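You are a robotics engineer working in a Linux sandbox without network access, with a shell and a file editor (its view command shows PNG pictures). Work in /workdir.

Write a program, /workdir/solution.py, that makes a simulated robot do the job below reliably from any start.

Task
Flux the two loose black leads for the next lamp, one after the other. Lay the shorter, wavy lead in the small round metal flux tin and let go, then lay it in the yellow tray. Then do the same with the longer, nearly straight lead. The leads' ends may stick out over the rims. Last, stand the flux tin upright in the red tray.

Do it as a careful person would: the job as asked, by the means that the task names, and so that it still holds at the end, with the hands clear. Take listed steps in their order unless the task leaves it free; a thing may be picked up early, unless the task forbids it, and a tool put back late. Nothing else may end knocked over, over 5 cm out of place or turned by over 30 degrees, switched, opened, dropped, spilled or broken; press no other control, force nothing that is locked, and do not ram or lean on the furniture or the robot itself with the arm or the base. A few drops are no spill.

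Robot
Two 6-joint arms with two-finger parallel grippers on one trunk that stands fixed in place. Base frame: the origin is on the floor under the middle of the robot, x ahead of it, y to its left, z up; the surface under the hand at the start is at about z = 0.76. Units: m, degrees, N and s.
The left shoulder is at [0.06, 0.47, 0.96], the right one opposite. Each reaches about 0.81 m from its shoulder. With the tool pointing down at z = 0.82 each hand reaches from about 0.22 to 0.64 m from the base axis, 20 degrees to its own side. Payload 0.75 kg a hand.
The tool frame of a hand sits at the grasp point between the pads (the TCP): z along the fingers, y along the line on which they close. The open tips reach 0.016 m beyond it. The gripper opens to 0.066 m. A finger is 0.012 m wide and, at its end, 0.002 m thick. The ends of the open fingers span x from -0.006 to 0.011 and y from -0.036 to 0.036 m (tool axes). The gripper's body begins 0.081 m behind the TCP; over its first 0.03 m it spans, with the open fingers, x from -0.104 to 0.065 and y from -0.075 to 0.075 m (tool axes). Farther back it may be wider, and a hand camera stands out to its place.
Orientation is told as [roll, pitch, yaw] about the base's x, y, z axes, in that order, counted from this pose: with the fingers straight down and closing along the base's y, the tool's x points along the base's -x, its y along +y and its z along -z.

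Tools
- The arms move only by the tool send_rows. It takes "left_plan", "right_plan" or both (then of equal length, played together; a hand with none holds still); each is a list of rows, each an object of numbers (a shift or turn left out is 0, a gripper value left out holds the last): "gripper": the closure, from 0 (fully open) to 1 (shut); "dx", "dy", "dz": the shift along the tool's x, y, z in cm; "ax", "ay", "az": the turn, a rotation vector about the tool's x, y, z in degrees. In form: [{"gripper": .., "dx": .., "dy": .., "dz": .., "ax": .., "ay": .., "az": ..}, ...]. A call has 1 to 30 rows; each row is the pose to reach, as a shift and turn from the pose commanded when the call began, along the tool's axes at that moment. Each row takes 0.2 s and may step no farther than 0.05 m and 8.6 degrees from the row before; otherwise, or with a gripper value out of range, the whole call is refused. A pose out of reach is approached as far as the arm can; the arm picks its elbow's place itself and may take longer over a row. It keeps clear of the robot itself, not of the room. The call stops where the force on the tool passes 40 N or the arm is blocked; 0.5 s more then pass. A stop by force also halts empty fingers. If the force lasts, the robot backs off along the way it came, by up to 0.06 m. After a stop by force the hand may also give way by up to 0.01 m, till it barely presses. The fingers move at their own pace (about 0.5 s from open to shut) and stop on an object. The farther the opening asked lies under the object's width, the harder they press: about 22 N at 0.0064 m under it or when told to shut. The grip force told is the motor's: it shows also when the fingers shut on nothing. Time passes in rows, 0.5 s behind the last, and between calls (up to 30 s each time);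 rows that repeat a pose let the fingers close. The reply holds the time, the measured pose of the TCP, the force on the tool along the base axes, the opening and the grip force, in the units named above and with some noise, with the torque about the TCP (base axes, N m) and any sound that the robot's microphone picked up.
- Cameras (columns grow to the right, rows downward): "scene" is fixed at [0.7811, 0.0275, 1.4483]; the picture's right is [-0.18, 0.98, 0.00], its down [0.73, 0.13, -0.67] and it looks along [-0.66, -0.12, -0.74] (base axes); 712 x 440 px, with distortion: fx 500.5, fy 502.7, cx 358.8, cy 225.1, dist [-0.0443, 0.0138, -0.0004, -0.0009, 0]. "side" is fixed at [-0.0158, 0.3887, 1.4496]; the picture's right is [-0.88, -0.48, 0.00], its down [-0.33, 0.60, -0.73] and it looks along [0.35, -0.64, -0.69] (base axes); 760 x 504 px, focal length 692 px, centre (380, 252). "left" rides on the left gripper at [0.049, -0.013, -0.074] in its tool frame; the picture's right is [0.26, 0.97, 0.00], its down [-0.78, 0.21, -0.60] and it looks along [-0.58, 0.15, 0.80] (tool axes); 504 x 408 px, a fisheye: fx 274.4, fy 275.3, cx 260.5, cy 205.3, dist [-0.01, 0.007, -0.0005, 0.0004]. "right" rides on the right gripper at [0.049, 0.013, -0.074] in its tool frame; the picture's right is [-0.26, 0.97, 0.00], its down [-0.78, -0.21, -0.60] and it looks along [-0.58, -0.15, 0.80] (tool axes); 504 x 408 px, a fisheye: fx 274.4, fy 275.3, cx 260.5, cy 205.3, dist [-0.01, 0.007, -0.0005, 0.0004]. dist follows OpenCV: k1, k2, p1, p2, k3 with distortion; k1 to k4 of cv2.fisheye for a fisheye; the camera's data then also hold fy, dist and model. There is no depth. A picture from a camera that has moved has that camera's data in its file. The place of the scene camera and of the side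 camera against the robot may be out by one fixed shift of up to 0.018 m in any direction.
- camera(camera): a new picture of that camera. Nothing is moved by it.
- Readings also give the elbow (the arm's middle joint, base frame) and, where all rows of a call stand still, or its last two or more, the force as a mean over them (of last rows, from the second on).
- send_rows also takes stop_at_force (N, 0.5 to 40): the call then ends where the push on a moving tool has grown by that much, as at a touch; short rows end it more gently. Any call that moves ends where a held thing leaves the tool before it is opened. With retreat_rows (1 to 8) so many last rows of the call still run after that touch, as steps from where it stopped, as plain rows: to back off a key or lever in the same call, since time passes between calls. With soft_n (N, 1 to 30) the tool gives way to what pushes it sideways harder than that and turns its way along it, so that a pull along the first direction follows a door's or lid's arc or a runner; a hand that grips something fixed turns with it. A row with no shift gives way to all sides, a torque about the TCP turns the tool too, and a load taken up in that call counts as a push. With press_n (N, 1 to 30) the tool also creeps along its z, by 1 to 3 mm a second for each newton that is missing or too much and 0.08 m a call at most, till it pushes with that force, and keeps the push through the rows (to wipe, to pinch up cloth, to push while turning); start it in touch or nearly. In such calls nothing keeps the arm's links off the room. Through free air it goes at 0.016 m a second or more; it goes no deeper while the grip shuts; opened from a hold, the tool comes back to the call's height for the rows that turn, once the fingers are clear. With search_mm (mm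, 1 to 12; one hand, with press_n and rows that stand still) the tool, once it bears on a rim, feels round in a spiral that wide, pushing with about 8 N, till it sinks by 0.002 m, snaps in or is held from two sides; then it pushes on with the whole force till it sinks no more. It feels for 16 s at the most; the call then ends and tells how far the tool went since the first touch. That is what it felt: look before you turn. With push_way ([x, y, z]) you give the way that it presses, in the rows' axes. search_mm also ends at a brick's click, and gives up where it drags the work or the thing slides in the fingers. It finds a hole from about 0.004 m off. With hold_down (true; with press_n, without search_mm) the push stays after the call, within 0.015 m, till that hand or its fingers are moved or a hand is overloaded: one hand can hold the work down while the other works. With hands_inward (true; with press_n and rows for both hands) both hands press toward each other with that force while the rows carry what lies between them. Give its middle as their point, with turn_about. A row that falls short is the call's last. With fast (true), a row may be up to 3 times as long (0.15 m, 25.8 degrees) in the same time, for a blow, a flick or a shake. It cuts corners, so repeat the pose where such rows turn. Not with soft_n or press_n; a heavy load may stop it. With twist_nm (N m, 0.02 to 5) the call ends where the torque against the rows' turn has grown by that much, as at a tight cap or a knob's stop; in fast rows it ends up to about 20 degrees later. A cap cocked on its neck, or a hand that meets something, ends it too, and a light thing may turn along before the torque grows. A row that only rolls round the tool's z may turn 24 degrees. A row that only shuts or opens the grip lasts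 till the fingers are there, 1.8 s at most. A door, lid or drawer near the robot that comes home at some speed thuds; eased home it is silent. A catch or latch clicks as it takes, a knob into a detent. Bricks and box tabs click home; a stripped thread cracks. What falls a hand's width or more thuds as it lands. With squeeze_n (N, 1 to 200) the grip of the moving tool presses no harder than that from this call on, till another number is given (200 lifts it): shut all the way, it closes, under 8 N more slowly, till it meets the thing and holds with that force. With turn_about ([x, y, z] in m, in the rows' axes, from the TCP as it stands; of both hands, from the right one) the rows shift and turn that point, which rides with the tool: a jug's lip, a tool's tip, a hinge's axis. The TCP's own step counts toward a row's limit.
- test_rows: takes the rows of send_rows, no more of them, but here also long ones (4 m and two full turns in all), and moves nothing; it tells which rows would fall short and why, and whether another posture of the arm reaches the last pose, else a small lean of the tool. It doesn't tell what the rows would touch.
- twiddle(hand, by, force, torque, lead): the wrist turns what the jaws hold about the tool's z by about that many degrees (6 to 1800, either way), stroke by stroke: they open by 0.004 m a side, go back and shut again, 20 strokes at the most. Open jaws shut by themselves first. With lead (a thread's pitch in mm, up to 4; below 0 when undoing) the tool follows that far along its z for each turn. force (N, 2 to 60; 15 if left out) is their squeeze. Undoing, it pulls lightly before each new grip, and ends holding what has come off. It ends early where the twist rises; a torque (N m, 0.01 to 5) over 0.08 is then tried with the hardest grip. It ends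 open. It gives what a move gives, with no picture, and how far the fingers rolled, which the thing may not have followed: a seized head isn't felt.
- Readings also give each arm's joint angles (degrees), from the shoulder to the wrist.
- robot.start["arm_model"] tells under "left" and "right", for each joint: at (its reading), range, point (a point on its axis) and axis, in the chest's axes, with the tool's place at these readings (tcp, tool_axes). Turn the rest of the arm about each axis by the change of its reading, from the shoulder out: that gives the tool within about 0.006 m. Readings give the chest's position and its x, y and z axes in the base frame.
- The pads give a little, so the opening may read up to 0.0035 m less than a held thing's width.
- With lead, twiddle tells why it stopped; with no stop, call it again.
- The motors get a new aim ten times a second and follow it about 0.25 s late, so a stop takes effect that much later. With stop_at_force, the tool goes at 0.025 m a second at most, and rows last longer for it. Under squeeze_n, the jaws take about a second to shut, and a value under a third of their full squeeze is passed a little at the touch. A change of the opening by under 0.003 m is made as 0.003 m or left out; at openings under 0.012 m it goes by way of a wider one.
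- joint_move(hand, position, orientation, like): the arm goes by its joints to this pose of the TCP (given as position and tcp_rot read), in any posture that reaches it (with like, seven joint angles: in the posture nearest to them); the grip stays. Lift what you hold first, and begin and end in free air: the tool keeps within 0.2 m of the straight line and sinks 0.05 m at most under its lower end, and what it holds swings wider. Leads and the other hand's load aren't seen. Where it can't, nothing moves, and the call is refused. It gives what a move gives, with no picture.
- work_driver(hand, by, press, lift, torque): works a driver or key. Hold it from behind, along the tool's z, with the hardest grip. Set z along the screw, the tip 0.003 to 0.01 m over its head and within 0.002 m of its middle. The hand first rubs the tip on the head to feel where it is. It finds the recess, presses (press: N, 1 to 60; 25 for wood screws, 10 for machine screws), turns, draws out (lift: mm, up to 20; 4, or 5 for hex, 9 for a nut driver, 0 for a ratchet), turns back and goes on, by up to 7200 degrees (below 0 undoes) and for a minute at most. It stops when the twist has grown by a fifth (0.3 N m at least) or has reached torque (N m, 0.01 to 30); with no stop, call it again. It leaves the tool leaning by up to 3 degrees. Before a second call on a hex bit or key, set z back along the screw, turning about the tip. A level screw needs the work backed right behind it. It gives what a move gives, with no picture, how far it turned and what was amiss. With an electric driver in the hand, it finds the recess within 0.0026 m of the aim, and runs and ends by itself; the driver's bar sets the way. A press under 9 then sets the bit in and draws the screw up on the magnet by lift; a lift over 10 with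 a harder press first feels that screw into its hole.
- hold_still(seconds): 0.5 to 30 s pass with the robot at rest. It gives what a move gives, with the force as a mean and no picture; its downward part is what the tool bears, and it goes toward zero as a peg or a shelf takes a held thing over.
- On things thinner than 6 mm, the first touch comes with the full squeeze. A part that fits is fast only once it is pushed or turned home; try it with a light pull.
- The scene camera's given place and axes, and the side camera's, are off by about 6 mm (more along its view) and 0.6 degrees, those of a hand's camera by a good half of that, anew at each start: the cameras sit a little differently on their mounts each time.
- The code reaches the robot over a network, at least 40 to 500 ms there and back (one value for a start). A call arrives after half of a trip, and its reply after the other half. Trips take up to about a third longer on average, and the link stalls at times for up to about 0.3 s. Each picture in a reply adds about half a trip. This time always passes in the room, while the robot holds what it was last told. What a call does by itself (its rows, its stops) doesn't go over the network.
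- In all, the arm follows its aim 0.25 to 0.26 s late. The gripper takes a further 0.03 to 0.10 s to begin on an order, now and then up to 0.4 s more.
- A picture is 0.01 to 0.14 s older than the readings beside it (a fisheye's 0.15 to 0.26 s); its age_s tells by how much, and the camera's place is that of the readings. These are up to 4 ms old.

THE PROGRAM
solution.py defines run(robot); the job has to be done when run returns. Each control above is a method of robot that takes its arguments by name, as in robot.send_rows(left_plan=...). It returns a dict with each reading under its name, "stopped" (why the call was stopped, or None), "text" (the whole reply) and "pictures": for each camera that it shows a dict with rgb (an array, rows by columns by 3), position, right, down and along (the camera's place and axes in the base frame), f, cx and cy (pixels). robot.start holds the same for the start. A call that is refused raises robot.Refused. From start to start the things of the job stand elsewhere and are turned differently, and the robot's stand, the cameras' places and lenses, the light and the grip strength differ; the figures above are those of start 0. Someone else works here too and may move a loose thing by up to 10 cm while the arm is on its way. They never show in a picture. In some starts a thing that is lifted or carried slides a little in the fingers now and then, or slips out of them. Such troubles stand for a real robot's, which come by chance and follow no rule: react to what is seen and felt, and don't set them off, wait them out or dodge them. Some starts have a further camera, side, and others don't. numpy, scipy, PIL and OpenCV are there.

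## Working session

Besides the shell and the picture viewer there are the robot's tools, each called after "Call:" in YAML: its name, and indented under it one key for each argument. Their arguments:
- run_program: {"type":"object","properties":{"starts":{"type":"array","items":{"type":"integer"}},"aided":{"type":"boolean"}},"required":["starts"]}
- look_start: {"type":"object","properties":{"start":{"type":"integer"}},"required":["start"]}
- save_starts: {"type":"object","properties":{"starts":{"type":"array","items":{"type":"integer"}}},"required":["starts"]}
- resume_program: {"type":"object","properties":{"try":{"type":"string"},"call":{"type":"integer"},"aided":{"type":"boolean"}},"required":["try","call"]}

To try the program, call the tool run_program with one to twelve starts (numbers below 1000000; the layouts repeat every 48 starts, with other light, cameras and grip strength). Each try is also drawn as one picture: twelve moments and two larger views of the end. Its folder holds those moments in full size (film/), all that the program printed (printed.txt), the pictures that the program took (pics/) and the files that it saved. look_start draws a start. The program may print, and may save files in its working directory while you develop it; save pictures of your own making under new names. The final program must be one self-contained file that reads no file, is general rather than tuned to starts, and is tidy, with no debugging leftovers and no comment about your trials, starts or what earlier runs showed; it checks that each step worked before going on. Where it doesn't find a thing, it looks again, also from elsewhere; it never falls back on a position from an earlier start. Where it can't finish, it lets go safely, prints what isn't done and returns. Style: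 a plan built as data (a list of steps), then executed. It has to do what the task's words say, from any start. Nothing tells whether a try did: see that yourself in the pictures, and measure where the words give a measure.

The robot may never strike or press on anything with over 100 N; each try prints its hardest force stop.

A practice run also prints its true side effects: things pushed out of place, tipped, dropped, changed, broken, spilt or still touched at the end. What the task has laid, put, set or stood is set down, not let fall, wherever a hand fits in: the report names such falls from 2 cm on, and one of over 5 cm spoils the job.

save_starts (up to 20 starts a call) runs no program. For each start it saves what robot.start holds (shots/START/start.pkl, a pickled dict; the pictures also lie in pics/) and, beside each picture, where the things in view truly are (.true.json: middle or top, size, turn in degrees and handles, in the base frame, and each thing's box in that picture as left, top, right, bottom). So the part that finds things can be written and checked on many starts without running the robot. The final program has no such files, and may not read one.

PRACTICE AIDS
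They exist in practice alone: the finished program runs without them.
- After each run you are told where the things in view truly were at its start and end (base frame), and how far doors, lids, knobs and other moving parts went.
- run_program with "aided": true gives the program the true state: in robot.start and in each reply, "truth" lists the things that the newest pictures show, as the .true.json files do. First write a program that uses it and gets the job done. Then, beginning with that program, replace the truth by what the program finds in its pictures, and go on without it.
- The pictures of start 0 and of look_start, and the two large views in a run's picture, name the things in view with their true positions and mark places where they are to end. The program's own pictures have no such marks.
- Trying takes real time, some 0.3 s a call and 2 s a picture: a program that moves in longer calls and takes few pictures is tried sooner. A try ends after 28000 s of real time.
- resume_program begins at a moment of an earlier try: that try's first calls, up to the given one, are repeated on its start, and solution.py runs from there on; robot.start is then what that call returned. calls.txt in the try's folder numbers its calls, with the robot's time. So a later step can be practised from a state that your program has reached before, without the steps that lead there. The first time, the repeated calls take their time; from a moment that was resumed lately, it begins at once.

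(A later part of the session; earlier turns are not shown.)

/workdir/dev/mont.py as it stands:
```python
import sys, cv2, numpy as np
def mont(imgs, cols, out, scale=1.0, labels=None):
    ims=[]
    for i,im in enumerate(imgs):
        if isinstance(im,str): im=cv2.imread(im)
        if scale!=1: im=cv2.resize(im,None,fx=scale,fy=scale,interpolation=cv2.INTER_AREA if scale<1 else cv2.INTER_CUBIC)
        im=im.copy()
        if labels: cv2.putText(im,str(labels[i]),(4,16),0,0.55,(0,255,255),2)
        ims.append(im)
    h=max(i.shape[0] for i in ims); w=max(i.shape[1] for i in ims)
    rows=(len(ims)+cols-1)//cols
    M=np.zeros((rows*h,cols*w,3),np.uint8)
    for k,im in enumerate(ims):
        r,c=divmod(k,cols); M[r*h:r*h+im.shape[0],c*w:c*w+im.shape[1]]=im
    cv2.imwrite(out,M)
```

```bash
cd /workdir/runs/007_start0 && cut -c1-260 log.txt; cat > /workdir/dev/vm.py <<'E'
import sys,glob
sys.path.insert(0,'/workdir/dev')
from mont import *
d=glob.glob('/workdir/runs/'+sys.argv[1]+'*')[0]
fs=sorted(glob.glob(d+'/v*.jpg'))
if len(sys.argv)>2:
    ids=[]
    for a in sys.argv[2].split(','):
        ids+=list(range(int(a.split('-')[0]),int(a.split('-')[-1])+1))
    fs=[f for f in fs if int(f.split('/v')[-1][:-4]) in ids]
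n=len(fs); cols=min(n,4 if n<=16 else 6)
mont(fs,cols,'/workdir/dev/m.png',float(sys.argv[3]) if len(sys.argv)>3 else (1 if n<=3 else 0.8 if n<=16 else 0.55))
E
python /workdir/dev/vm.py 007_start0
```

```text
[  0   0.0] start wavy lead (341,30,762.9) rpy[-0. -0. 86.]
[  0   0.0] start straight lead (306,-239,763.0) rpy[  -0.    0. -160.]
[  0   0.0] start flux tin (258,-24,783.0) rpy[ 0. -0. -0.]
[  0   0.0] start yellow tray (427,94,788.0) rpy[  0.   0. 100.]
[  0   0.0] start red tray (435,-85,788.0) rpy[  0.   0. 173.]
[  0   0.0] STEP the wavy lead into the flux tin
[  1  10.0]    REPLY None {"left joints allow a turn about the tool's z of": [200.0, -150.0]} t: 10.0 | left_position: [0.2997, 0.3503, 1.0012] | left_tcp_rot: [-0.7, -0.1, -0.1] | left_wrist_force: [10.7, -6.3, 4.7] | left_mean force: [10.76, -6.62, 4.44] | l
[  2  13.2]    REPLY None {"right joints allow a turn about the tool's z of": [120.0, -220.0]} t: 13.2 | left_position: [0.2993, 0.3506, 1.0009] | left_tcp_rot: [-0.7, -0.1, -0.1] | left_wrist_force: [8.1, -6.4, 2.9] | left_mean force: [9.32, -5.51, 3.19] | le
[  3  13.2]   v01 examine flux tin q0.51 s1.00 (255,-23,782.6) rpy[1. 1. 0.] d[-3.  1. -0.] 0.1s TRUE [258. -31. 771.] yaw 142.0 tilt 0 z [0.76, 0.783]
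[  4  18.2]    REPLY None {"right joints allow a turn about the tool's z of": [150.0, -200.0]} t: 18.2 | left_position: [0.299, 0.3508, 1.0005] | left_tcp_rot: [-0.7, -0.1, -0.1] | left_wrist_force: [7.4, -4.8, 1.7] | left_mean force: [7.0, -4.16, 1.52] | left
[  7  24.1]    REPLY None {"left joints allow a turn about the tool's z of": [200.0, -150.0]} t: 24.1 | left_position: [0.2445, -0.0075, 0.8749] | left_tcp_rot: [0.2, -0.7, -44.7] | left_wrist_force: [-0.4, 4.8, -3.4] | left_mean force: [-2.01, 7.04, -2.54] | 
[  7  24.1]    move l n=21 err [0.7 0.9 5. ] at (244,-8,874.9) rpy[  0.  -1. -45.] q[-69.  47.  61.   0.  71. -25.]
[  8  24.1]   v02 examine flux tin q0.58 s1.00 (255,-23,783.0) rpy[ 0.  0. -0.] d[-0. -0.  0.] 0.1s TRUE [258. -31. 771.] yaw 142.0 tilt 0 z [0.76, 0.783]
[  9  27.8]    REPLY None {"left joints allow a turn about the tool's z of": [130.0, -210.0]} t: 27.8 | left_position: [0.3623, 0.0491, 0.8515] | left_tcp_rot: [-0.2, 0.1, -93.5] | left_wrist_force: [-10.4, 14.2, 0.7] | left_mean force: [-12.68, 17.24, -0.5] |
[ 11  29.5]    REPLY None {"left joints allow a turn about the tool's z of": [140.0, -210.0]} t: 29.5 | left_position: [0.3205, 0.0534, 0.8481] | left_tcp_rot: [-0.2, 0.4, -93.3] | left_wrist_force: [12.0, -19.1, -2.8] | left_mean force: [12.24, -18.17, -2.82]
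[ 12  29.5]   v03 examine wavy lead q0.90 s1.00 (343,31,762.3) rpy[ 0. -3. 86.] d[ 2.  0. -1.] 0.2s TRUE [345.  22. 765.] yaw 89.0 tilt 0 z [0.759, 0.771]
[ 12  29.5]  take left cost 19.6 (349,40,778.5) rpy[  7.   0. -62.] open 0.022 grounded True anchor [14. -5. -1.]
[ 13  37.1]    REPLY None {"left joints allow a turn about the tool's z of": [170.0, -170.0]} t: 37.1 | left_position: [0.3479, 0.0395, 0.8192] | left_tcp_rot: [6.8, 0.1, -62.4] | left_wrist_force: [3.2, -4.6, 4.9] | left_mean force: [3.03, -4.33, 5.17] | left
[ 14  37.1]   v04 follow wavy lead q0.86 s0.47 (346,30,762.3) rpy[ 0. -3. 87.] d[ 3. -1. -0.] 0.0s TRUE [345.  22. 765.] yaw 89.0 tilt 0 z [0.759, 0.771]
[ 15  38.7]    REPLY None {"left joints allow a turn about the tool's z of": [170.0, -170.0]} t: 38.7 | left_position: [0.3511, 0.0376, 0.799] | left_tcp_rot: [7.0, -0.3, -61.0] | left_wrist_force: [-4.4, 6.6, 3.8] | left_mean force: [-7.39, 11.44, 3.24] | lef
[ 16  39.9]    REPLY None {"left joints allow a turn about the tool's z of": [170.0, -170.0]} t: 39.9 | left_position: [0.3509, 0.0396, 0.7883] | left_tcp_rot: [7.0, 0.3, -61.1] | left_wrist_force: [3.2, -5.5, 4.3] | left_mean force: [2.0, -4.33, 4.55] | left_
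[ 17  40.9]    REPLY None {"left joints allow a turn about the tool's z of": [170.0, -170.0]} t: 40.9 | left_position: [0.351, 0.04, 0.7861] | left_tcp_rot: [7.0, 0.4, -61.1] | left_wrist_force: [1.3, -3.1, 4.3] | left_torque: [0.4, 0.12, -0.01] | left_width: 
[ 18  41.9]    REPLY None {"left joints allow a turn about the tool's z of": [170.0, -170.0]} t: 41.9 | left_position: [0.3508, 0.04, 0.7837] | left_tcp_rot: [6.9, 0.4, -61.1] | left_wrist_force: [0.4, -0.6, 4.9] | left_torque: [0.4, 0.12, 0.02] | left_width: 
[ 19  42.8]    REPLY None {"left joints allow a turn about the tool's z of": [170.0, -170.0]} t: 42.8 | left_position: [0.3508, 0.0398, 0.7819] | left_tcp_rot: [6.9, 0.3, -61.2] | left_wrist_force: [1.6, -3.0, 5.7] | left_torque: [0.41, 0.19, 0.04] | left_widt
[ 20  43.9]    REPLY None {"left joints allow a turn about the tool's z of": [170.0, -170.0]} t: 43.9 | left_position: [0.351, 0.0396, 0.7796] | left_tcp_rot: [6.9, 0.2, -61.2] | left_wrist_force: [1.1, -3.6, 5.8] | left_torque: [0.35, 0.19, 0.07] | left_width
[ 21  44.9]    REPLY None {"left joints allow a turn about the tool's z of": [170.0, -170.0]} t: 44.9 | left_position: [0.351, 0.0399, 0.7785] | left_tcp_rot: [6.9, 0.2, -61.2] | left_wrist_force: [2.4, -3.5, 4.6] | left_torque: [0.36, 0.2, 0.05] | left_width:
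[ 22  45.9]    REPLY None {"left joints allow a turn about the tool's z of": [170.0, -170.0]} t: 45.9 | left_position: [0.3511, 0.04, 0.7778] | left_tcp_rot: [6.9, 0.3, -61.2] | left_wrist_force: [-2.5, 4.6, 8.0] | left_torque: [0.2, 0.17, 0.0] | left_width: 0
[ 23  46.8]    REPLY None {"left joints allow a turn about the tool's z of": [170.0, -170.0]} t: 46.8 | left_position: [0.3507, 0.0403, 0.7778] | left_tcp_rot: [6.9, 0.4, -61.2] | left_wrist_force: [-1.0, 2.5, -3.2] | left_torque: [-0.31, -0.27, -0.09] | left_
[ 23  46.8]    sink 22 touch=True tipz=761.0 788.3/4 786.1/4 783.7/5 781.9/6 779.6/6 778.5/5 777.8/8 777.8/-3
[ 24  48.4]    REPLY None {"left joints allow a turn about the tool's z of": [170.0, -170.0]} t: 48.4 | left_position: [0.351, 0.0404, 0.7779] | left_tcp_rot: [7.1, 0.4, -61.3] | left_wrist_force: [1.7, -0.6, -0.2] | left_mean force: [0.45, -0.3, -0.72] | left
[ 24  48.4]    grip 0.0 -> 0.0027 push -0.2 z 777.9
[ 25  50.6]    REPLY None {"left joints allow a turn about the tool's z of": [170.0, -170.0]} t: 50.6 | left_position: [0.3507, 0.0413, 0.8187] | left_tcp_rot: [7.1, 0.9, -61.1] | left_wrist_force: [-1.4, 2.3, -7.3] | left_mean force: [-1.55, 3.26, -8.52] | le
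[ 26  53.1]    REPLY None {"left joints allow a turn about the tool's z of": [170.0, -170.0]} t: 53.1 | left_position: [0.274, -0.0458, 0.8191] | left_tcp_rot: [1.0, 0.7, -68.0] | left_wrist_force: [-8.6, 21.8, 0.6] | left_mean force: [-9.79, 23.95, 0.37] | le
[ 27  53.1]   v05 follow flux tin q0.98 s0.77 (262,-24,782.2) rpy[-0.  0. -0.] d[0. 0. 0.] 0.0s TRUE [258. -31. 771.] yaw 142.0 tilt 0 z [0.76, 0.783]
[ 27  53.1]  lay cost 17.4 (268,-19,802.5) rpy[  1.   1. -68.] open 0.03 thing (260,-28,787.4) rpy[ 6.  0. 80.] width 0.0027
[ 28  54.9]    REPLY None {"left joints allow a turn about the tool's z of": [170.0, -170.0]} t: 54.9 | left_position: [0.2686, -0.0192, 0.8183] | left_tcp_rot: [0.7, 0.9, -68.0] | left_wrist_force: [9.6, -24.1, -3.9] | left_mean force: [9.4, -23.64, -3.8] | l
[ 29  56.1]    REPLY None {"left joints allow a turn about the tool's z of": [170.0, -170.0]} t: 56.1 | left_position: [0.2683, -0.018, 0.8117] | left_tcp_rot: [0.5, 1.0, -68.0] | left_wrist_force: [1.1, -2.2, 4.9] | left_mean force: [1.63, -4.42, 4.42] | left
[ 30  57.1]    REPLY None {"left joints allow a turn about the tool's z of": [170.0, -170.0]} t: 57.1 | left_position: [0.2682, -0.0182, 0.8093] | left_tcp_rot: [0.5, 0.9, -68.0] | left_wrist_force: [0.8, -3.1, 5.1] | left_torque: [0.39, 0.15, 0.02] | left_wid
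[ 31  58.1]    REPLY None {"left joints allow a turn about the tool's z of": [170.0, -170.0]} t: 58.1 | left_position: [0.2682, -0.0183, 0.8076] | left_tcp_rot: [0.5, 1.0, -68.0] | left_wrist_force: [-0.4, -0.5, 4.0] | left_torque: [0.39, 0.17, 0.02] | left_wi
[ 32  59.1]    REPLY None {"left joints allow a turn about the tool's z of": [170.0, -170.0]} t: 59.1 | left_position: [0.2686, -0.0182, 0.805] | left_tcp_rot: [0.5, 1.0, -68.0] | left_wrist_force: [0.4, -0.6, 4.3] | left_torque: [0.35, 0.17, -0.01] | left_wid
[ 33  60.1]    REPLY None {"left joints allow a turn about the tool's z of": [170.0, -170.0]} t: 60.1 | left_position: [0.2682, -0.0182, 0.8027] | left_tcp_rot: [0.5, 1.0, -68.0] | left_wrist_force: [0.4, 0.5, 5.0] | left_torque: [0.28, 0.13, 0.03] | left_widt
[ 33  60.1]    sink 8 touch=False tipz=785.8 811.7/5 809.3/5 807.6/4 805.0/4 802.7/5
[ 34  62.1]    REPLY None {"left joints allow a turn about the tool's z of": [170.0, -170.0]} t: 62.1 | left_position: [0.2682, -0.018, 0.8023] | left_tcp_rot: [0.5, 1.1, -68.0] | left_wrist_force: [1.6, -3.6, 0.7] | left_mean force: [1.96, -3.79, -0.01] | lef
[ 34  62.1]    grip 0.03 -> 0.03 push 0.7 z 802.3
[ 35  63.3]    REPLY None {"left joints allow a turn about the tool's z of": [170.0, -170.0]} t: 63.3 | left_position: [0.2685, -0.0182, 0.8238] | left_tcp_rot: [0.3, 0.9, -68.0] | left_wrist_force: [-0.7, 1.0, -8.3] | left_mean force: [-2.11, 2.9, -8.42] | le
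[ 36  64.7]    REPLY None {"left joints allow a turn about the tool's z of": [170.0, -170.0]} t: 64.7 | left_position: [0.2682, -0.0179, 0.8639] | left_tcp_rot: [0.3, 0.9, -68.0] | left_wrist_force: [-1.7, 2.3, -8.2] | left_mean force: [-1.86, 2.8, -8.25] | le
[ 37  67.1]    REPLY None {"left joints allow a turn about the tool's z of": [140.0, -210.0]} t: 67.1 | left_position: [0.284, -0.0093, 0.8737] | left_tcp_rot: [-0.4, 0.4, -100.0] | left_wrist_force: [3.6, -10.0, -5.2] | left_mean force: [5.85, -13.57, -4.27] 
[ 39  69.0]    REPLY None {"left joints allow a turn about the tool's z of": [140.0, -200.0]} t: 69.0 | left_position: [0.2436, -0.0044, 0.875] | left_tcp_rot: [0.0, 0.2, -100.0] | left_wrist_force: [9.1, -22.4, -0.9] | left_mean force: [9.2, -22.23, -1.19] | 
[ 40  69.0]   v06 examine wavy lead q0.82 s1.00 (257,-22,785.8) rpy[40. 19. 81.] d[-3.  5. -2.] 1.2s TRUE [258. -33. 787.] yaw 82.0 tilt 0 z [0.76, 0.814]
[ 40  69.0]  result True
[ 40  69.0] STEP the wavy lead into the yellow tray
[ 41  74.0]    REPLY None {"left joints allow a turn about the tool's z of": [140.0, -200.0]} t: 74.0 | left_position: [0.4165, 0.1213, 0.8754] | left_tcp_rot: [-0.3, -0.2, -75.3] | left_wrist_force: [-15.4, 14.5, -1.1] | left_mean force: [-14.68, 14.6, -1.31]
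[ 42  74.0]   v07 examine yellow tray q0.94 s0.97 (427,91,788.0) rpy[ 0.  0. 98.] d[0. 0. 0.] 0.1s TRUE [433.  86. 774.] yaw 99.0 tilt 0 z [0.76, 0.788]
[ 42  74.0]  take left cost 13.8 (266,-25,789.3) rpy[ -7. -10. -86.] open 0.022 grounded False anchor [  4. -14.  -6.]
[ 43  79.7]    REPLY None {"left joints allow a turn about the tool's z of": [140.0, -200.0]} t: 79.7 | left_position: [0.2675, -0.0242, 0.8279] | left_tcp_rot: [-7.2, -9.9, -85.3] | left_wrist_force: [1.8, -1.8, 6.1] | left_mean force: [1.02, -1.35, 5.08] | l
[ 44  79.7]   v08 follow wavy lead q0.82 s0.78 (260,-27,785.6) rpy[40. 19. 80.] d[ 3. -5. -0.] 0.0s TRUE [258. -33. 787.] yaw 82.0 tilt 0 z [0.76, 0.814]
[ 45  81.0]    REPLY None {"left joints allow a turn about the tool's z of": [140.0, -200.0]} t: 81.0 | left_position: [0.27, -0.0308, 0.8097] | left_tcp_rot: [-7.0, -10.4, -86.8] | left_wrist_force: [-8.7, 17.9, 4.1] | left_mean force: [-8.61, 16.87, 3.24] | 
[ 46  82.2]    REPLY None {"left joints allow a turn about the tool's z of": [140.0, -200.0]} t: 82.2 | left_position: [0.2693, -0.0288, 0.7994] | left_tcp_rot: [-7.1, -9.8, -86.6] | left_wrist_force: [3.8, -5.3, 5.5] | left_mean force: [2.83, -4.41, 5.23] | l
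[ 47  83.2]    REPLY None {"left joints allow a turn about the tool's z of": [140.0, -200.0]} t: 83.2 | left_position: [0.2695, -0.0284, 0.7969] | left_tcp_rot: [-7.1, -9.8, -86.6] | left_wrist_force: [3.9, -5.1, 5.2] | left_torque: [0.4, 0.14, -0.14] | left_w
[ 48  84.2]    REPLY None {"left joints allow a turn about the tool's z of": [140.0, -200.0]} t: 84.2 | left_position: [0.2695, -0.0287, 0.7947] | left_tcp_rot: [-7.1, -9.8, -86.6] | left_wrist_force: [2.3, -4.4, 5.8] | left_torque: [0.41, 0.16, -0.11] | left_
[ 49  85.2]    REPLY None {"left joints allow a turn about the tool's z of": [140.0, -200.0]} t: 85.2 | left_position: [0.2692, -0.0286, 0.7933] | left_tcp_rot: [-7.1, -9.8, -86.6] | left_wrist_force: [2.6, -4.3, 5.5] | left_torque: [0.4, 0.11, -0.07] | left_w
[ 50  86.1]    REPLY None {"left joints allow a turn about the tool's z of": [140.0, -200.0]} t: 86.1 | left_position: [0.2693, -0.0287, 0.7905] | left_tcp_rot: [-7.1, -9.8, -86.6] | left_wrist_force: [2.7, -5.0, 4.7] | left_torque: [0.39, 0.14, -0.11] | left_
[ 51  87.1]    REPLY None {"left joints allow a turn about the tool's z of": [140.0, -200.0]} t: 87.1 | left_position: [0.269, -0.0288, 0.789] | left_tcp_rot: [-7.1, -9.8, -86.6] | left_wrist_force: [2.4, -3.6, 6.1] | left_torque: [0.4, 0.14, -0.07] | left_wid
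[ 51  87.1]    sink 10 touch=False tipz=771.7 799.4/6 796.9/5 794.7/6 793.3/6 790.5/5 789.0/6
[ 52  88.7]    REPLY None {"left joints allow a turn about the tool's z of": [140.0, -200.0]} t: 88.7 | left_position: [0.2682, -0.0289, 0.7882] | left_tcp_rot: [-6.9, -9.6, -86.6] | left_wrist_force: [-0.8, 4.3, 6.1] | left_mean force: [-0.48, 2.45, 5.61] | l
[ 52  88.7]    grip 0.0 -> 0.0031 push 6.1 z 788.2
[ 53  90.5]    REPLY None {"left joints allow a turn about the tool's z of": [140.0, -200.0]} t: 90.5 | left_position: [0.2692, -0.0304, 0.8263] | left_tcp_rot: [-6.7, -9.7, -86.5] | left_wrist_force: [-0.7, 1.8, -8.6] | left_mean force: [-0.59, 0.72, -7.99] |
[ 53  90.5]    move l n=4 err [ 1.  -1.5  4.1] at (269,-30,826.3) rpy[ -7. -10. -87.] q[-64.  53.  61. -11.  60.  29.]
[ 54  93.8]    REPLY None {"left joints allow a turn about the tool's z of": [180.0, -160.0]} t: 93.8 | left_position: [0.459, 0.0695, 0.8185] | left_tcp_rot: [-0.7, -0.8, -36.9] | left_wrist_force: [-20.1, 19.0, 0.0] | left_mean force: [-19.06, 18.8, 0.37] | 
[ 54  93.8]    move l n=11 err [-2.1 -3.3  0.4] at (459,70,818.5) rpy[ -1.  -1. -37.] q[-45.  63.  42.  -1.  74.  -8.]
[ 55  93.8]   v09 follow yellow tray q0.93 s0.64 (432,89,788.0) rpy[  0.   0. 101.] d[0. 0. 0.] 0.1s TRUE [433.  86. 774.] yaw 99.0 tilt 0 z [0.76, 0.788]
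[ 55  93.8]  lay cost 12.2 (442,89,780.1) rpy[ -0.  -1. -34.] open 0.03 thing (434,85,776.2) rpy[ 36.   9. 133.] width 0.0031
[ 56  95.6]    REPLY None {"left joints allow a turn about the tool's z of": [180.0, -160.0]} t: 95.6 | left_position: [0.4432, 0.0902, 0.8185] | left_tcp_rot: [-0.4, -1.1, -33.6] | left_wrist_force: [18.7, -18.3, -3.7] | left_mean force: [18.0, -18.08, -3.67]
[ 57  97.0]    REPLY None {"left joints allow a turn about the tool's z of": [180.0, -160.0]} t: 97.0 | left_position: [0.4417, 0.0894, 0.7889] | left_tcp_rot: [-0.4, -1.3, -33.5] | left_wrist_force: [5.1, -3.7, 5.2] | left_mean force: [4.93, -3.78, 4.78] | le
[ 58  97.9]    REPLY None {"left joints allow a turn about the tool's z of": [180.0, -160.0]} t: 97.9 | left_position: [0.4407, 0.0894, 0.7859] | left_tcp_rot: [-0.4, -1.0, -33.5] | left_wrist_force: [-1.6, 1.5, 4.5] | left_torque: [0.22, 0.34, 0.01] | left_wi
[ 59  98.9]    REPLY None {"left joints allow a turn about the tool's z of": [180.0, -160.0]} t: 98.9 | left_position: [0.4408, 0.0893, 0.7843] | left_tcp_rot: [-0.4, -1.1, -33.5] | left_wrist_force: [-0.4, -0.1, 4.8] | left_torque: [0.21, 0.35, -0.01] | left_
< truncated lines 77-214 >
...] q[70. 49. 67. -0. 64. 25.]
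[168 270.7]    REPLY stopped in row 13 (right hand): the held thing left the tool; the commanded pose is now the measured one {"right joints allow a turn about the tool's z of": [170.0, -170.0], 'stopped in row 13 (right hand)': 'the held thing left the tool; 
[168 270.7]  FAILED the right arm was stopped: stopped in row 13 (right hand): the held thing left the tool; the commanded pose is now the measured one
[168 270.7]  lay cost 22.2 (298,18,789.0) rpy[  0.  -0. 100.] open 0.03 thing (330,20,783.0) rpy[ 0.  0. 55.] width 0.0
[169 273.9]    REPLY None {"right joints allow a turn about the tool's z of": [210.0, -130.0]} t: 273.9 | left_position: [0.2971, 0.3513, 1.0026] | left_tcp_rot: [-0.9, 0.2, 0.0] | left_wrist_force: [-1.2, 0.7, -1.4] | left_mean force: [-1.54, 0.48, -1.96] | l
[170 275.3]    REPLY None {"right joints allow a turn about the tool's z of": [210.0, -130.0]} t: 275.3 | left_position: [0.2971, 0.3513, 1.0027] | left_tcp_rot: [-0.9, 0.2, 0.0] | left_wrist_force: [-1.2, 0.4, -0.7] | left_mean force: [-1.32, 0.37, -1.72] | l
[170 275.3]    move r n=2 err [-1.4  2.1  6.3] at (297,20,804.3) rpy[ -0.  -1. 100.] q[ 64.  59.  52.   0.  67. -36.]
[171 276.3]    REPLY None {"right joints allow a turn about the tool's z of": [210.0, -130.0]} t: 276.3 | left_position: [0.2971, 0.3513, 1.0027] | left_tcp_rot: [-0.9, 0.2, 0.0] | left_wrist_force: [-2.3, 1.1, -1.9] | left_torque: [0.0, -0.2, 0.02] | left_wid
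[172 277.3]    REPLY None {"right joints allow a turn about the tool's z of": [210.0, -130.0]} t: 277.3 | left_position: [0.2972, 0.3513, 1.0028] | left_tcp_rot: [-0.9, 0.2, 0.0] | left_wrist_force: [-1.0, 0.5, -1.2] | left_torque: [-0.02, -0.17, 0.01] | left_
[173 278.3]    REPLY None {"right joints allow a turn about the tool's z of": [210.0, -130.0]} t: 278.3 | left_position: [0.2972, 0.3512, 1.0028] | left_tcp_rot: [-0.9, 0.2, 0.0] | left_wrist_force: [-0.9, 0.8, -1.1] | left_torque: [0.01, -0.14, -0.01] | left_
[174 279.3]    REPLY None {"right joints allow a turn about the tool's z of": [210.0, -130.0]} t: 279.3 | left_position: [0.2972, 0.3512, 1.0028] | left_tcp_rot: [-0.9, 0.2, 0.0] | left_wrist_force: [0.3, 0.0, -1.1] | left_torque: [-0.01, -0.17, 0.0] | left_wi
[175 280.3]    REPLY None {"right joints allow a turn about the tool's z of": [210.0, -130.0]} t: 280.3 | left_position: [0.2972, 0.3512, 1.0028] | left_tcp_rot: [-0.9, 0.2, 0.0] | left_wrist_force: [-0.4, -0.2, -1.3] | left_torque: [0.0, -0.14, 0.02] | left_w
[176 281.2]    REPLY None {"right joints allow a turn about the tool's z of": [210.0, -130.0]} t: 281.2 | left_position: [0.2972, 0.3512, 1.0029] | left_tcp_rot: [-0.9, 0.2, 0.0] | left_wrist_force: [-0.5, -0.4, -1.3] | left_torque: [0.03, -0.12, 0.01] | left_
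[177 282.2]    REPLY None {"right joints allow a turn about the tool's z of": [210.0, -130.0]} t: 282.2 | left_position: [0.2972, 0.3512, 1.0029] | left_tcp_rot: [-0.9, 0.2, 0.0] | left_wrist_force: [-1.2, 0.3, -0.5] | left_torque: [0.04, -0.13, 0.01] | left_w
[178 283.2]    REPLY None {"right joints allow a turn about the tool's z of": [210.0, -130.0]} t: 283.2 | left_position: [0.2972, 0.3512, 1.0029] | left_tcp_rot: [-0.9, 0.2, 0.0] | left_wrist_force: [-0.9, -0.1, -1.4] | left_torque: [0.02, -0.13, 0.0] | left_w
[179 284.2]    REPLY None {"right joints allow a turn about the tool's z of": [210.0, -130.0]} t: 284.2 | left_position: [0.2972, 0.3512, 1.0029] | left_tcp_rot: [-0.9, 0.2, 0.0] | left_wrist_force: [-0.7, -0.1, -0.8] | left_torque: [0.0, -0.14, -0.04] | left_
[180 285.2]    REPLY None {"right joints allow a turn about the tool's z of": [210.0, -130.0]} t: 285.2 | left_position: [0.2972, 0.3512, 1.0029] | left_tcp_rot: [-0.9, 0.2, 0.0] | left_wrist_force: [-0.4, -0.6, 0.3] | left_torque: [-0.03, -0.11, 0.0] | left_w
[181 286.2]    REPLY None {"right joints allow a turn about the tool's z of": [210.0, -130.0]} t: 286.2 | left_position: [0.2972, 0.3512, 1.0029] | left_tcp_rot: [-0.9, 0.3, 0.0] | left_wrist_force: [0.1, 0.6, -0.2] | left_torque: [-0.01, -0.1, 0.0] | left_wid
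[182 287.2]    REPLY None {"right joints allow a turn about the tool's z of": [210.0, -130.0]} t: 287.2 | left_position: [0.2972, 0.3512, 1.0029] | left_tcp_rot: [-0.9, 0.3, 0.0] | left_wrist_force: [-1.2, 0.1, -0.2] | left_torque: [-0.01, -0.1, -0.02] | left_
[183 288.2]    REPLY None {"right joints allow a turn about the tool's z of": [210.0, -130.0]} t: 288.2 | left_position: [0.2972, 0.3512, 1.0029] | left_tcp_rot: [-0.9, 0.3, 0.0] | left_wrist_force: [-0.7, -0.2, -0.1] | left_torque: [-0.01, -0.12, 0.0] | left_
[183 288.2]    sink 27 touch=False tipz=759.9 804.3/5 802.6/5 800.4/4 798.2/4 797.2/5 792.9/4 792.5/5 788.9/4 787.4/5 784.5/5 783.2/6 782.1/6 779.1/5 776.9/5
[184 289.8]    REPLY None {"right joints allow a turn about the tool's z of": [210.0, -130.0]} t: 289.8 | left_position: [0.2972, 0.3512, 1.0029] | left_tcp_rot: [-0.9, 0.3, 0.0] | left_wrist_force: [-1.5, 0.3, 0.2] | left_mean force: [-0.41, 0.06, -0.63] | le
[184 289.8]    grip 0.03 -> 0.03 push 4.9 z 776.5
[185 290.9]    REPLY None {"right joints allow a turn about the tool's z of": [210.0, -130.0]} t: 290.9 | left_position: [0.2972, 0.3512, 1.0029] | left_tcp_rot: [-0.9, 0.3, 0.0] | left_wrist_force: [0.3, -0.3, -0.3] | left_mean force: [-0.67, 0.03, -0.5] | le
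[186 292.3]    REPLY None {"right joints allow a turn about the tool's z of": [210.0, -130.0]} t: 292.3 | left_position: [0.2972, 0.3512, 1.0029] | left_tcp_rot: [-0.9, 0.3, 0.0] | left_wrist_force: [-0.9, 0.4, 0.1] | left_mean force: [0.16, 0.34, -0.17] | lef
[187 293.7]    REPLY None {"right joints allow a turn about the tool's z of": [210.0, -130.0]} t: 293.7 | left_position: [0.2971, 0.3512, 1.0029] | left_tcp_rot: [-0.9, 0.3, 0.0] | left_wrist_force: [-1.4, 0.6, 0.2] | left_mean force: [-0.6, 0.05, -0.17] | lef
[187 293.7]    grip 0.03 -> 0.03 push -9.0 z 836.0
[188 294.9]    REPLY None {"right joints allow a turn about the tool's z of": [210.0, -130.0]} t: 294.9 | left_position: [0.2971, 0.3512, 1.003] | left_tcp_rot: [-0.9, 0.3, 0.0] | left_wrist_force: [0.0, -0.2, 0.6] | left_mean force: [-0.31, 0.1, -0.36] | left
[189 296.5]    REPLY None {"right joints allow a turn about the tool's z of": [200.0, -140.0]} t: 296.5 | left_position: [0.2971, 0.3512, 1.003] | left_tcp_rot: [-0.9, 0.3, 0.0] | left_wrist_force: [-0.5, 0.0, -1.1] | left_mean force: [-0.66, 0.14, -0.16] | le
[189 296.5]    move r n=3 err [-0.6  2.   2.8] at (329,3,860.7) rpy[ 0. -0. 90.] q[ 60.  55.  49.   0.  76. -30.]
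[190 296.5]   v26 examine flux tin q-0.14 s0.88 (391,-10,783.0) rpy[-0.  0. -0.] d[ 61. -32.  12.] 0.1s TRUE [435. -72. 787.] yaw 141.0 tilt 28 z [0.756, 0.818]
[191 301.9]    REPLY None {"right joints allow a turn about the tool's z of": [140.0, -200.0]} t: 301.9 | left_position: [0.2971, 0.3512, 1.003] | left_tcp_rot: [-0.9, 0.3, 0.0] | left_wrist_force: [0.3, 0.5, 0.4] | left_mean force: [-0.55, -0.12, 0.03] | left
[194 306.3]    REPLY None {"right joints allow a turn about the tool's z of": [140.0, -200.0]} t: 306.3 | left_position: [0.2971, 0.3512, 1.0029] | left_tcp_rot: [-0.9, 0.3, 0.0] | left_wrist_force: [-0.9, -0.8, -0.2] | left_mean force: [-0.26, -0.44, -0.04] |
[194 306.3]    move r n=13 err [-3.   7.  -2.1] at (468,-452,867.9) rpy[  1.   1. -30.] q[ 2. 30. 91.  2. 59. 31.]
[195 306.3]   v27 examine flux tin q0.25 s0.60 (529,-438,783.0) rpy[-0.  0.  0.] d[40. 32. -0.] 0.1s TRUE [435. -72. 787.] yaw 141.0 tilt 28 z [0.756, 0.818]
[196 312.6]    REPLY None {"right joints allow a turn about the tool's z of": [140.0, -200.0]} t: 312.6 | left_position: [0.2971, 0.3512, 1.0029] | left_tcp_rot: [-0.9, 0.3, 0.0] | left_wrist_force: [-0.5, -0.4, 0.4] | left_mean force: [-0.19, -0.02, 0.02] | l
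[198 315.7]    REPLY None {"right joints allow a turn about the tool's z of": [140.0, -200.0]} t: 315.7 | left_position: [0.2971, 0.3512, 1.0029] | left_tcp_rot: [-0.9, 0.3, 0.0] | left_wrist_force: [-0.6, 0.4, -0.5] | left_mean force: [-0.09, -0.06, 0.03] | l
[199 315.7]   v28 examine flux tin q0.68 s1.00 (442,-70,783.0) rpy[-0. -0.  0.] d[ 0. -0. -0.] 0.1s TRUE [435. -72. 787.] yaw 141.0 tilt 28 z [0.756, 0.818]
[199 315.7]  take right cost 14.9 (446,-102,789.0) rpy[ 0.  0. -0.] open 0.022 grounded False anchor [ -0. -31. -11.]
[200 318.3]    REPLY None {"right joints allow a turn about the tool's z of": [130.0, -220.0]} t: 318.3 | left_position: [0.2971, 0.3512, 1.0029] | left_tcp_rot: [-0.9, 0.3, 0.0] | left_wrist_force: [0.2, 0.7, -0.2] | left_mean force: [-0.36, -0.09, -0.08] | l
[201 318.3]   v29 follow flux tin q0.30 s0.81 (429,-86,783.0) rpy[-0. -0. -0.] d[-13. -15.   0.] 0.0s TRUE [435. -72. 787.] yaw 141.0 tilt 28 z [0.756, 0.818]
[201 318.3]  FAILED the flux tin isn't where it was
[202 319.8]    REPLY None {"right joints allow a turn about the tool's z of": [130.0, -220.0]} t: 319.8 | left_position: [0.2971, 0.3511, 1.0029] | left_tcp_rot: [-0.9, 0.3, 0.0] | left_wrist_force: [0.2, 0.6, 0.0] | left_mean force: [0.0, 0.08, 0.25] | left_t
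[202 319.8]    grip 0.0222 -> 0.0222 push 4.1 z 826.7
[203 321.3]    REPLY None {"right joints allow a turn about the tool's z of": [130.0, -220.0]} t: 321.3 | left_position: [0.2971, 0.3511, 1.0029] | left_tcp_rot: [-0.9, 0.3, 0.0] | left_wrist_force: [-0.8, 0.7, 0.1] | left_mean force: [0.05, -0.06, 0.04] | lef
[204 322.9]    REPLY None {"right joints allow a turn about the tool's z of": [120.0, -220.0]} t: 322.9 | left_position: [0.2971, 0.3511, 1.0029] | left_tcp_rot: [-0.9, 0.3, 0.0] | left_wrist_force: [-0.1, 1.0, 0.5] | left_mean force: [-0.33, -0.18, -0.31] | l
[205 322.9]   v30 examine flux tin q0.59 s1.00 (436,-67,782.9) rpy[ 0.  0. -0.] d[0. 0. 0.] 0.1s TRUE [435. -72. 787.] yaw 141.0 tilt 28 z [0.756, 0.818]
[205 322.9]  take right cost 14.8 (436,-99,788.9) rpy[ 0.  0. -7.] open 0.022 grounded False anchor [ -4. -31. -11.]
[206 325.4]    REPLY None {"right joints allow a turn about the tool's z of": [120.0, -220.0]} t: 325.4 | left_position: [0.2971, 0.3511, 1.0029] | left_tcp_rot: [-0.9, 0.3, 0.0] | left_wrist_force: [-0.1, -0.4, -0.2] | left_mean force: [-0.41, -0.31, -0.19] |
[207 325.4]   v31 follow flux tin q0.40 s0.71 (434,-70,782.8) rpy[ 0. -0. -0.] d[-2. -2. -0.] 0.1s TRUE [435. -72. 787.] yaw 141.0 tilt 28 z [0.756, 0.818]
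[207 325.4]  FAILED the flux tin isn't where it was
[208 327.0]    REPLY None {"right joints allow a turn about the tool's z of": [120.0, -220.0]} t: 327.0 | left_position: [0.2971, 0.3511, 1.0029] | left_tcp_rot: [-0.9, 0.3, 0.0] | left_wrist_force: [0.3, 0.0, -0.1] | left_mean force: [-0.01, -0.16, -0.05] | l
[208 327.0]    grip 0.0222 -> 0.0222 push 5.3 z 829.0
[209 328.4]    REPLY None {"right joints allow a turn about the tool's z of": [120.0, -220.0]} t: 328.4 | left_position: [0.2971, 0.3511, 1.0029] | left_tcp_rot: [-0.9, 0.3, 0.0] | left_wrist_force: [0.1, -1.0, -0.4] | left_mean force: [0.04, -0.16, -0.2] | le
[210 330.0]    REPLY None {"right joints allow a turn about the tool's z of": [120.0, -220.0]} t: 330.0 | left_position: [0.2971, 0.3511, 1.0029] | left_tcp_rot: [-0.9, 0.3, 0.0] | left_wrist_force: [0.3, 0.5, 0.8] | left_mean force: [0.12, -0.09, 0.23] | left
[211 330.0]   v32 examine flux tin q0.57 s1.00 (436,-67,782.9) rpy[ 0.  0. -0.] d[ 0. -0. -0.] 0.0s TRUE [435. -72. 787.] yaw 141.0 tilt 28 z [0.756, 0.818]
[211 330.0]  take right cost 14.8 (436,-99,788.9) rpy[ 0.  0. -7.] open 0.022 grounded False anchor [ -4. -31. -11.]
[212 332.3]    REPLY None {"right joints allow a turn about the tool's z of": [120.0, -220.0]} t: 332.3 | left_position: [0.2971, 0.3511, 1.0029] | left_tcp_rot: [-0.9, 0.3, 0.0] | left_wrist_force: [-0.5, -0.1, 0.0] | left_mean force: [-0.34, 0.01, 0.59] | le
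[213 332.3]   v33 follow flux tin q0.38 s0.69 (434,-69,782.8) rpy[ 0. -0. -0.] d[-2. -2. -0.] 0.1s TRUE [435. -72. 787.] yaw 141.0 tilt 28 z [0.756, 0.818]
[213 332.3]  FAILED the flux tin isn't where it was
[214 333.9]    REPLY None {"right joints allow a turn about the tool's z of": [120.0, -220.0]} t: 333.9 | left_position: [0.2971, 0.3511, 1.0029] | left_tcp_rot: [-0.9, 0.3, 0.0] | left_wrist_force: [0.0, -0.7, 0.5] | left_mean force: [0.12, -0.4, -0.03] | lef
[214 333.9]    grip 0.0218 -> 0.0218 push 5.5 z 830.0
[215 335.3]    REPLY None {"right joints allow a turn about the tool's z of": [120.0, -220.0]} t: 335.3 | left_position: [0.2971, 0.3511, 1.0029] | left_tcp_rot: [-0.9, 0.3, 0.0] | left_wrist_force: [-1.2, 0.0, -0.4] | left_mean force: [-0.39, -0.01, -0.15] | 
[216 336.9]    REPLY None {"right joints allow a turn about the tool's z of": [120.0, -220.0]} t: 336.9 | left_position: [0.2971, 0.3511, 1.0029] | left_tcp_rot: [-0.9, 0.3, 0.0] | left_wrist_force: [0.0, 0.0, 0.6] | left_mean force: [-0.43, -0.13, -0.4] | lef
[217 336.9]   v34 examine flux tin q0.55 s1.00 (436,-67,782.9) rpy[ 0.  0. -0.] d[ 0. -0. -0.] 0.1s TRUE [435. -72. 787.] yaw 141.0 tilt 28 z [0.756, 0.818]
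[217 336.9]  take right cost 14.8 (435,-99,788.9) rpy[ 0.  0. -7.] open 0.022 grounded False anchor [ -4. -31. -11.]
[218 339.2]    REPLY None {"right joints allow a turn about the tool's z of": [120.0, -220.0]} t: 339.2 | left_position: [0.2971, 0.3511, 1.0029] | left_tcp_rot: [-0.9, 0.3, 0.0] | left_wrist_force: [-0.8, 0.4, 0.4] | left_mean force: [0.16, 0.41, 0.08] | left
[218 339.2]    move r n=4 err [-2.4 -0.2 -2.7] at (433,-99,826.2) rpy[ 0.  0. -8.] q[45. 54. 58.  0. 68. 53.]
[219 339.2]   v35 follow flux tin q0.37 s0.71 (427,-87,783.0) rpy[0. 0. 0.] d[ -9. -20.   0.] 0.1s TRUE [435. -72. 787.] yaw 141.0 tilt 28 z [0.756, 0.818]
[219 339.2]  FAILED the flux tin isn't where it was
[220 340.8]    REPLY None {"right joints allow a turn about the tool's z of": [120.0, -220.0]} t: 340.8 | left_position: [0.2971, 0.3511, 1.0029] | left_tcp_rot: [-0.9, 0.3, 0.0] | left_wrist_force: [-0.8, 0.5, 0.2] | left_mean force: [-0.2, 0.05, 0.12] | left
[220 340.8]    grip 0.0218 -> 0.0218 push 3.7 z 825.8
[221 342.2]    REPLY None {"right joints allow a turn about the tool's z of": [120.0, -220.0]} t: 342.2 | left_position: [0.2971, 0.3511, 1.0029] | left_tcp_rot: [-0.9, 0.3, 0.0] | left_wrist_force: [0.0, 0.5, -0.2] | left_mean force: [-0.08, 0.33, -0.02] | le
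[222 343.8]    REPLY None {"right joints allow a turn about the tool's z of": [120.0, -220.0]} t: 343.8 | left_position: [0.2971, 0.3511, 1.0029] | left_tcp_rot: [-0.9, 0.3, 0.0] | left_wrist_force: [-0.4, 0.7, 1.0] | left_mean force: [0.13, -0.23, 0.25] | lef
[223 343.8]   v36 examine flux tin q0.56 s1.00 (436,-67,782.9) rpy[ 1.  0. -0.] d[0. 0. 0.] 0.0s TRUE [435. -72. 787.] yaw 141.0 tilt 28 z [0.756, 0.818]
[223 343.8]  result False
[224 348.6]    REPLY None {"right joints allow a turn about the tool's z of": [150.0, -200.0]} t: 348.6 | left_position: [0.2971, 0.3511, 1.0029] | left_tcp_rot: [-0.9, 0.3, 0.0] | left_wrist_force: [-0.7, -0.5, -0.1] | left_mean force: [-0.11, -0.09, 0.18] | 
```

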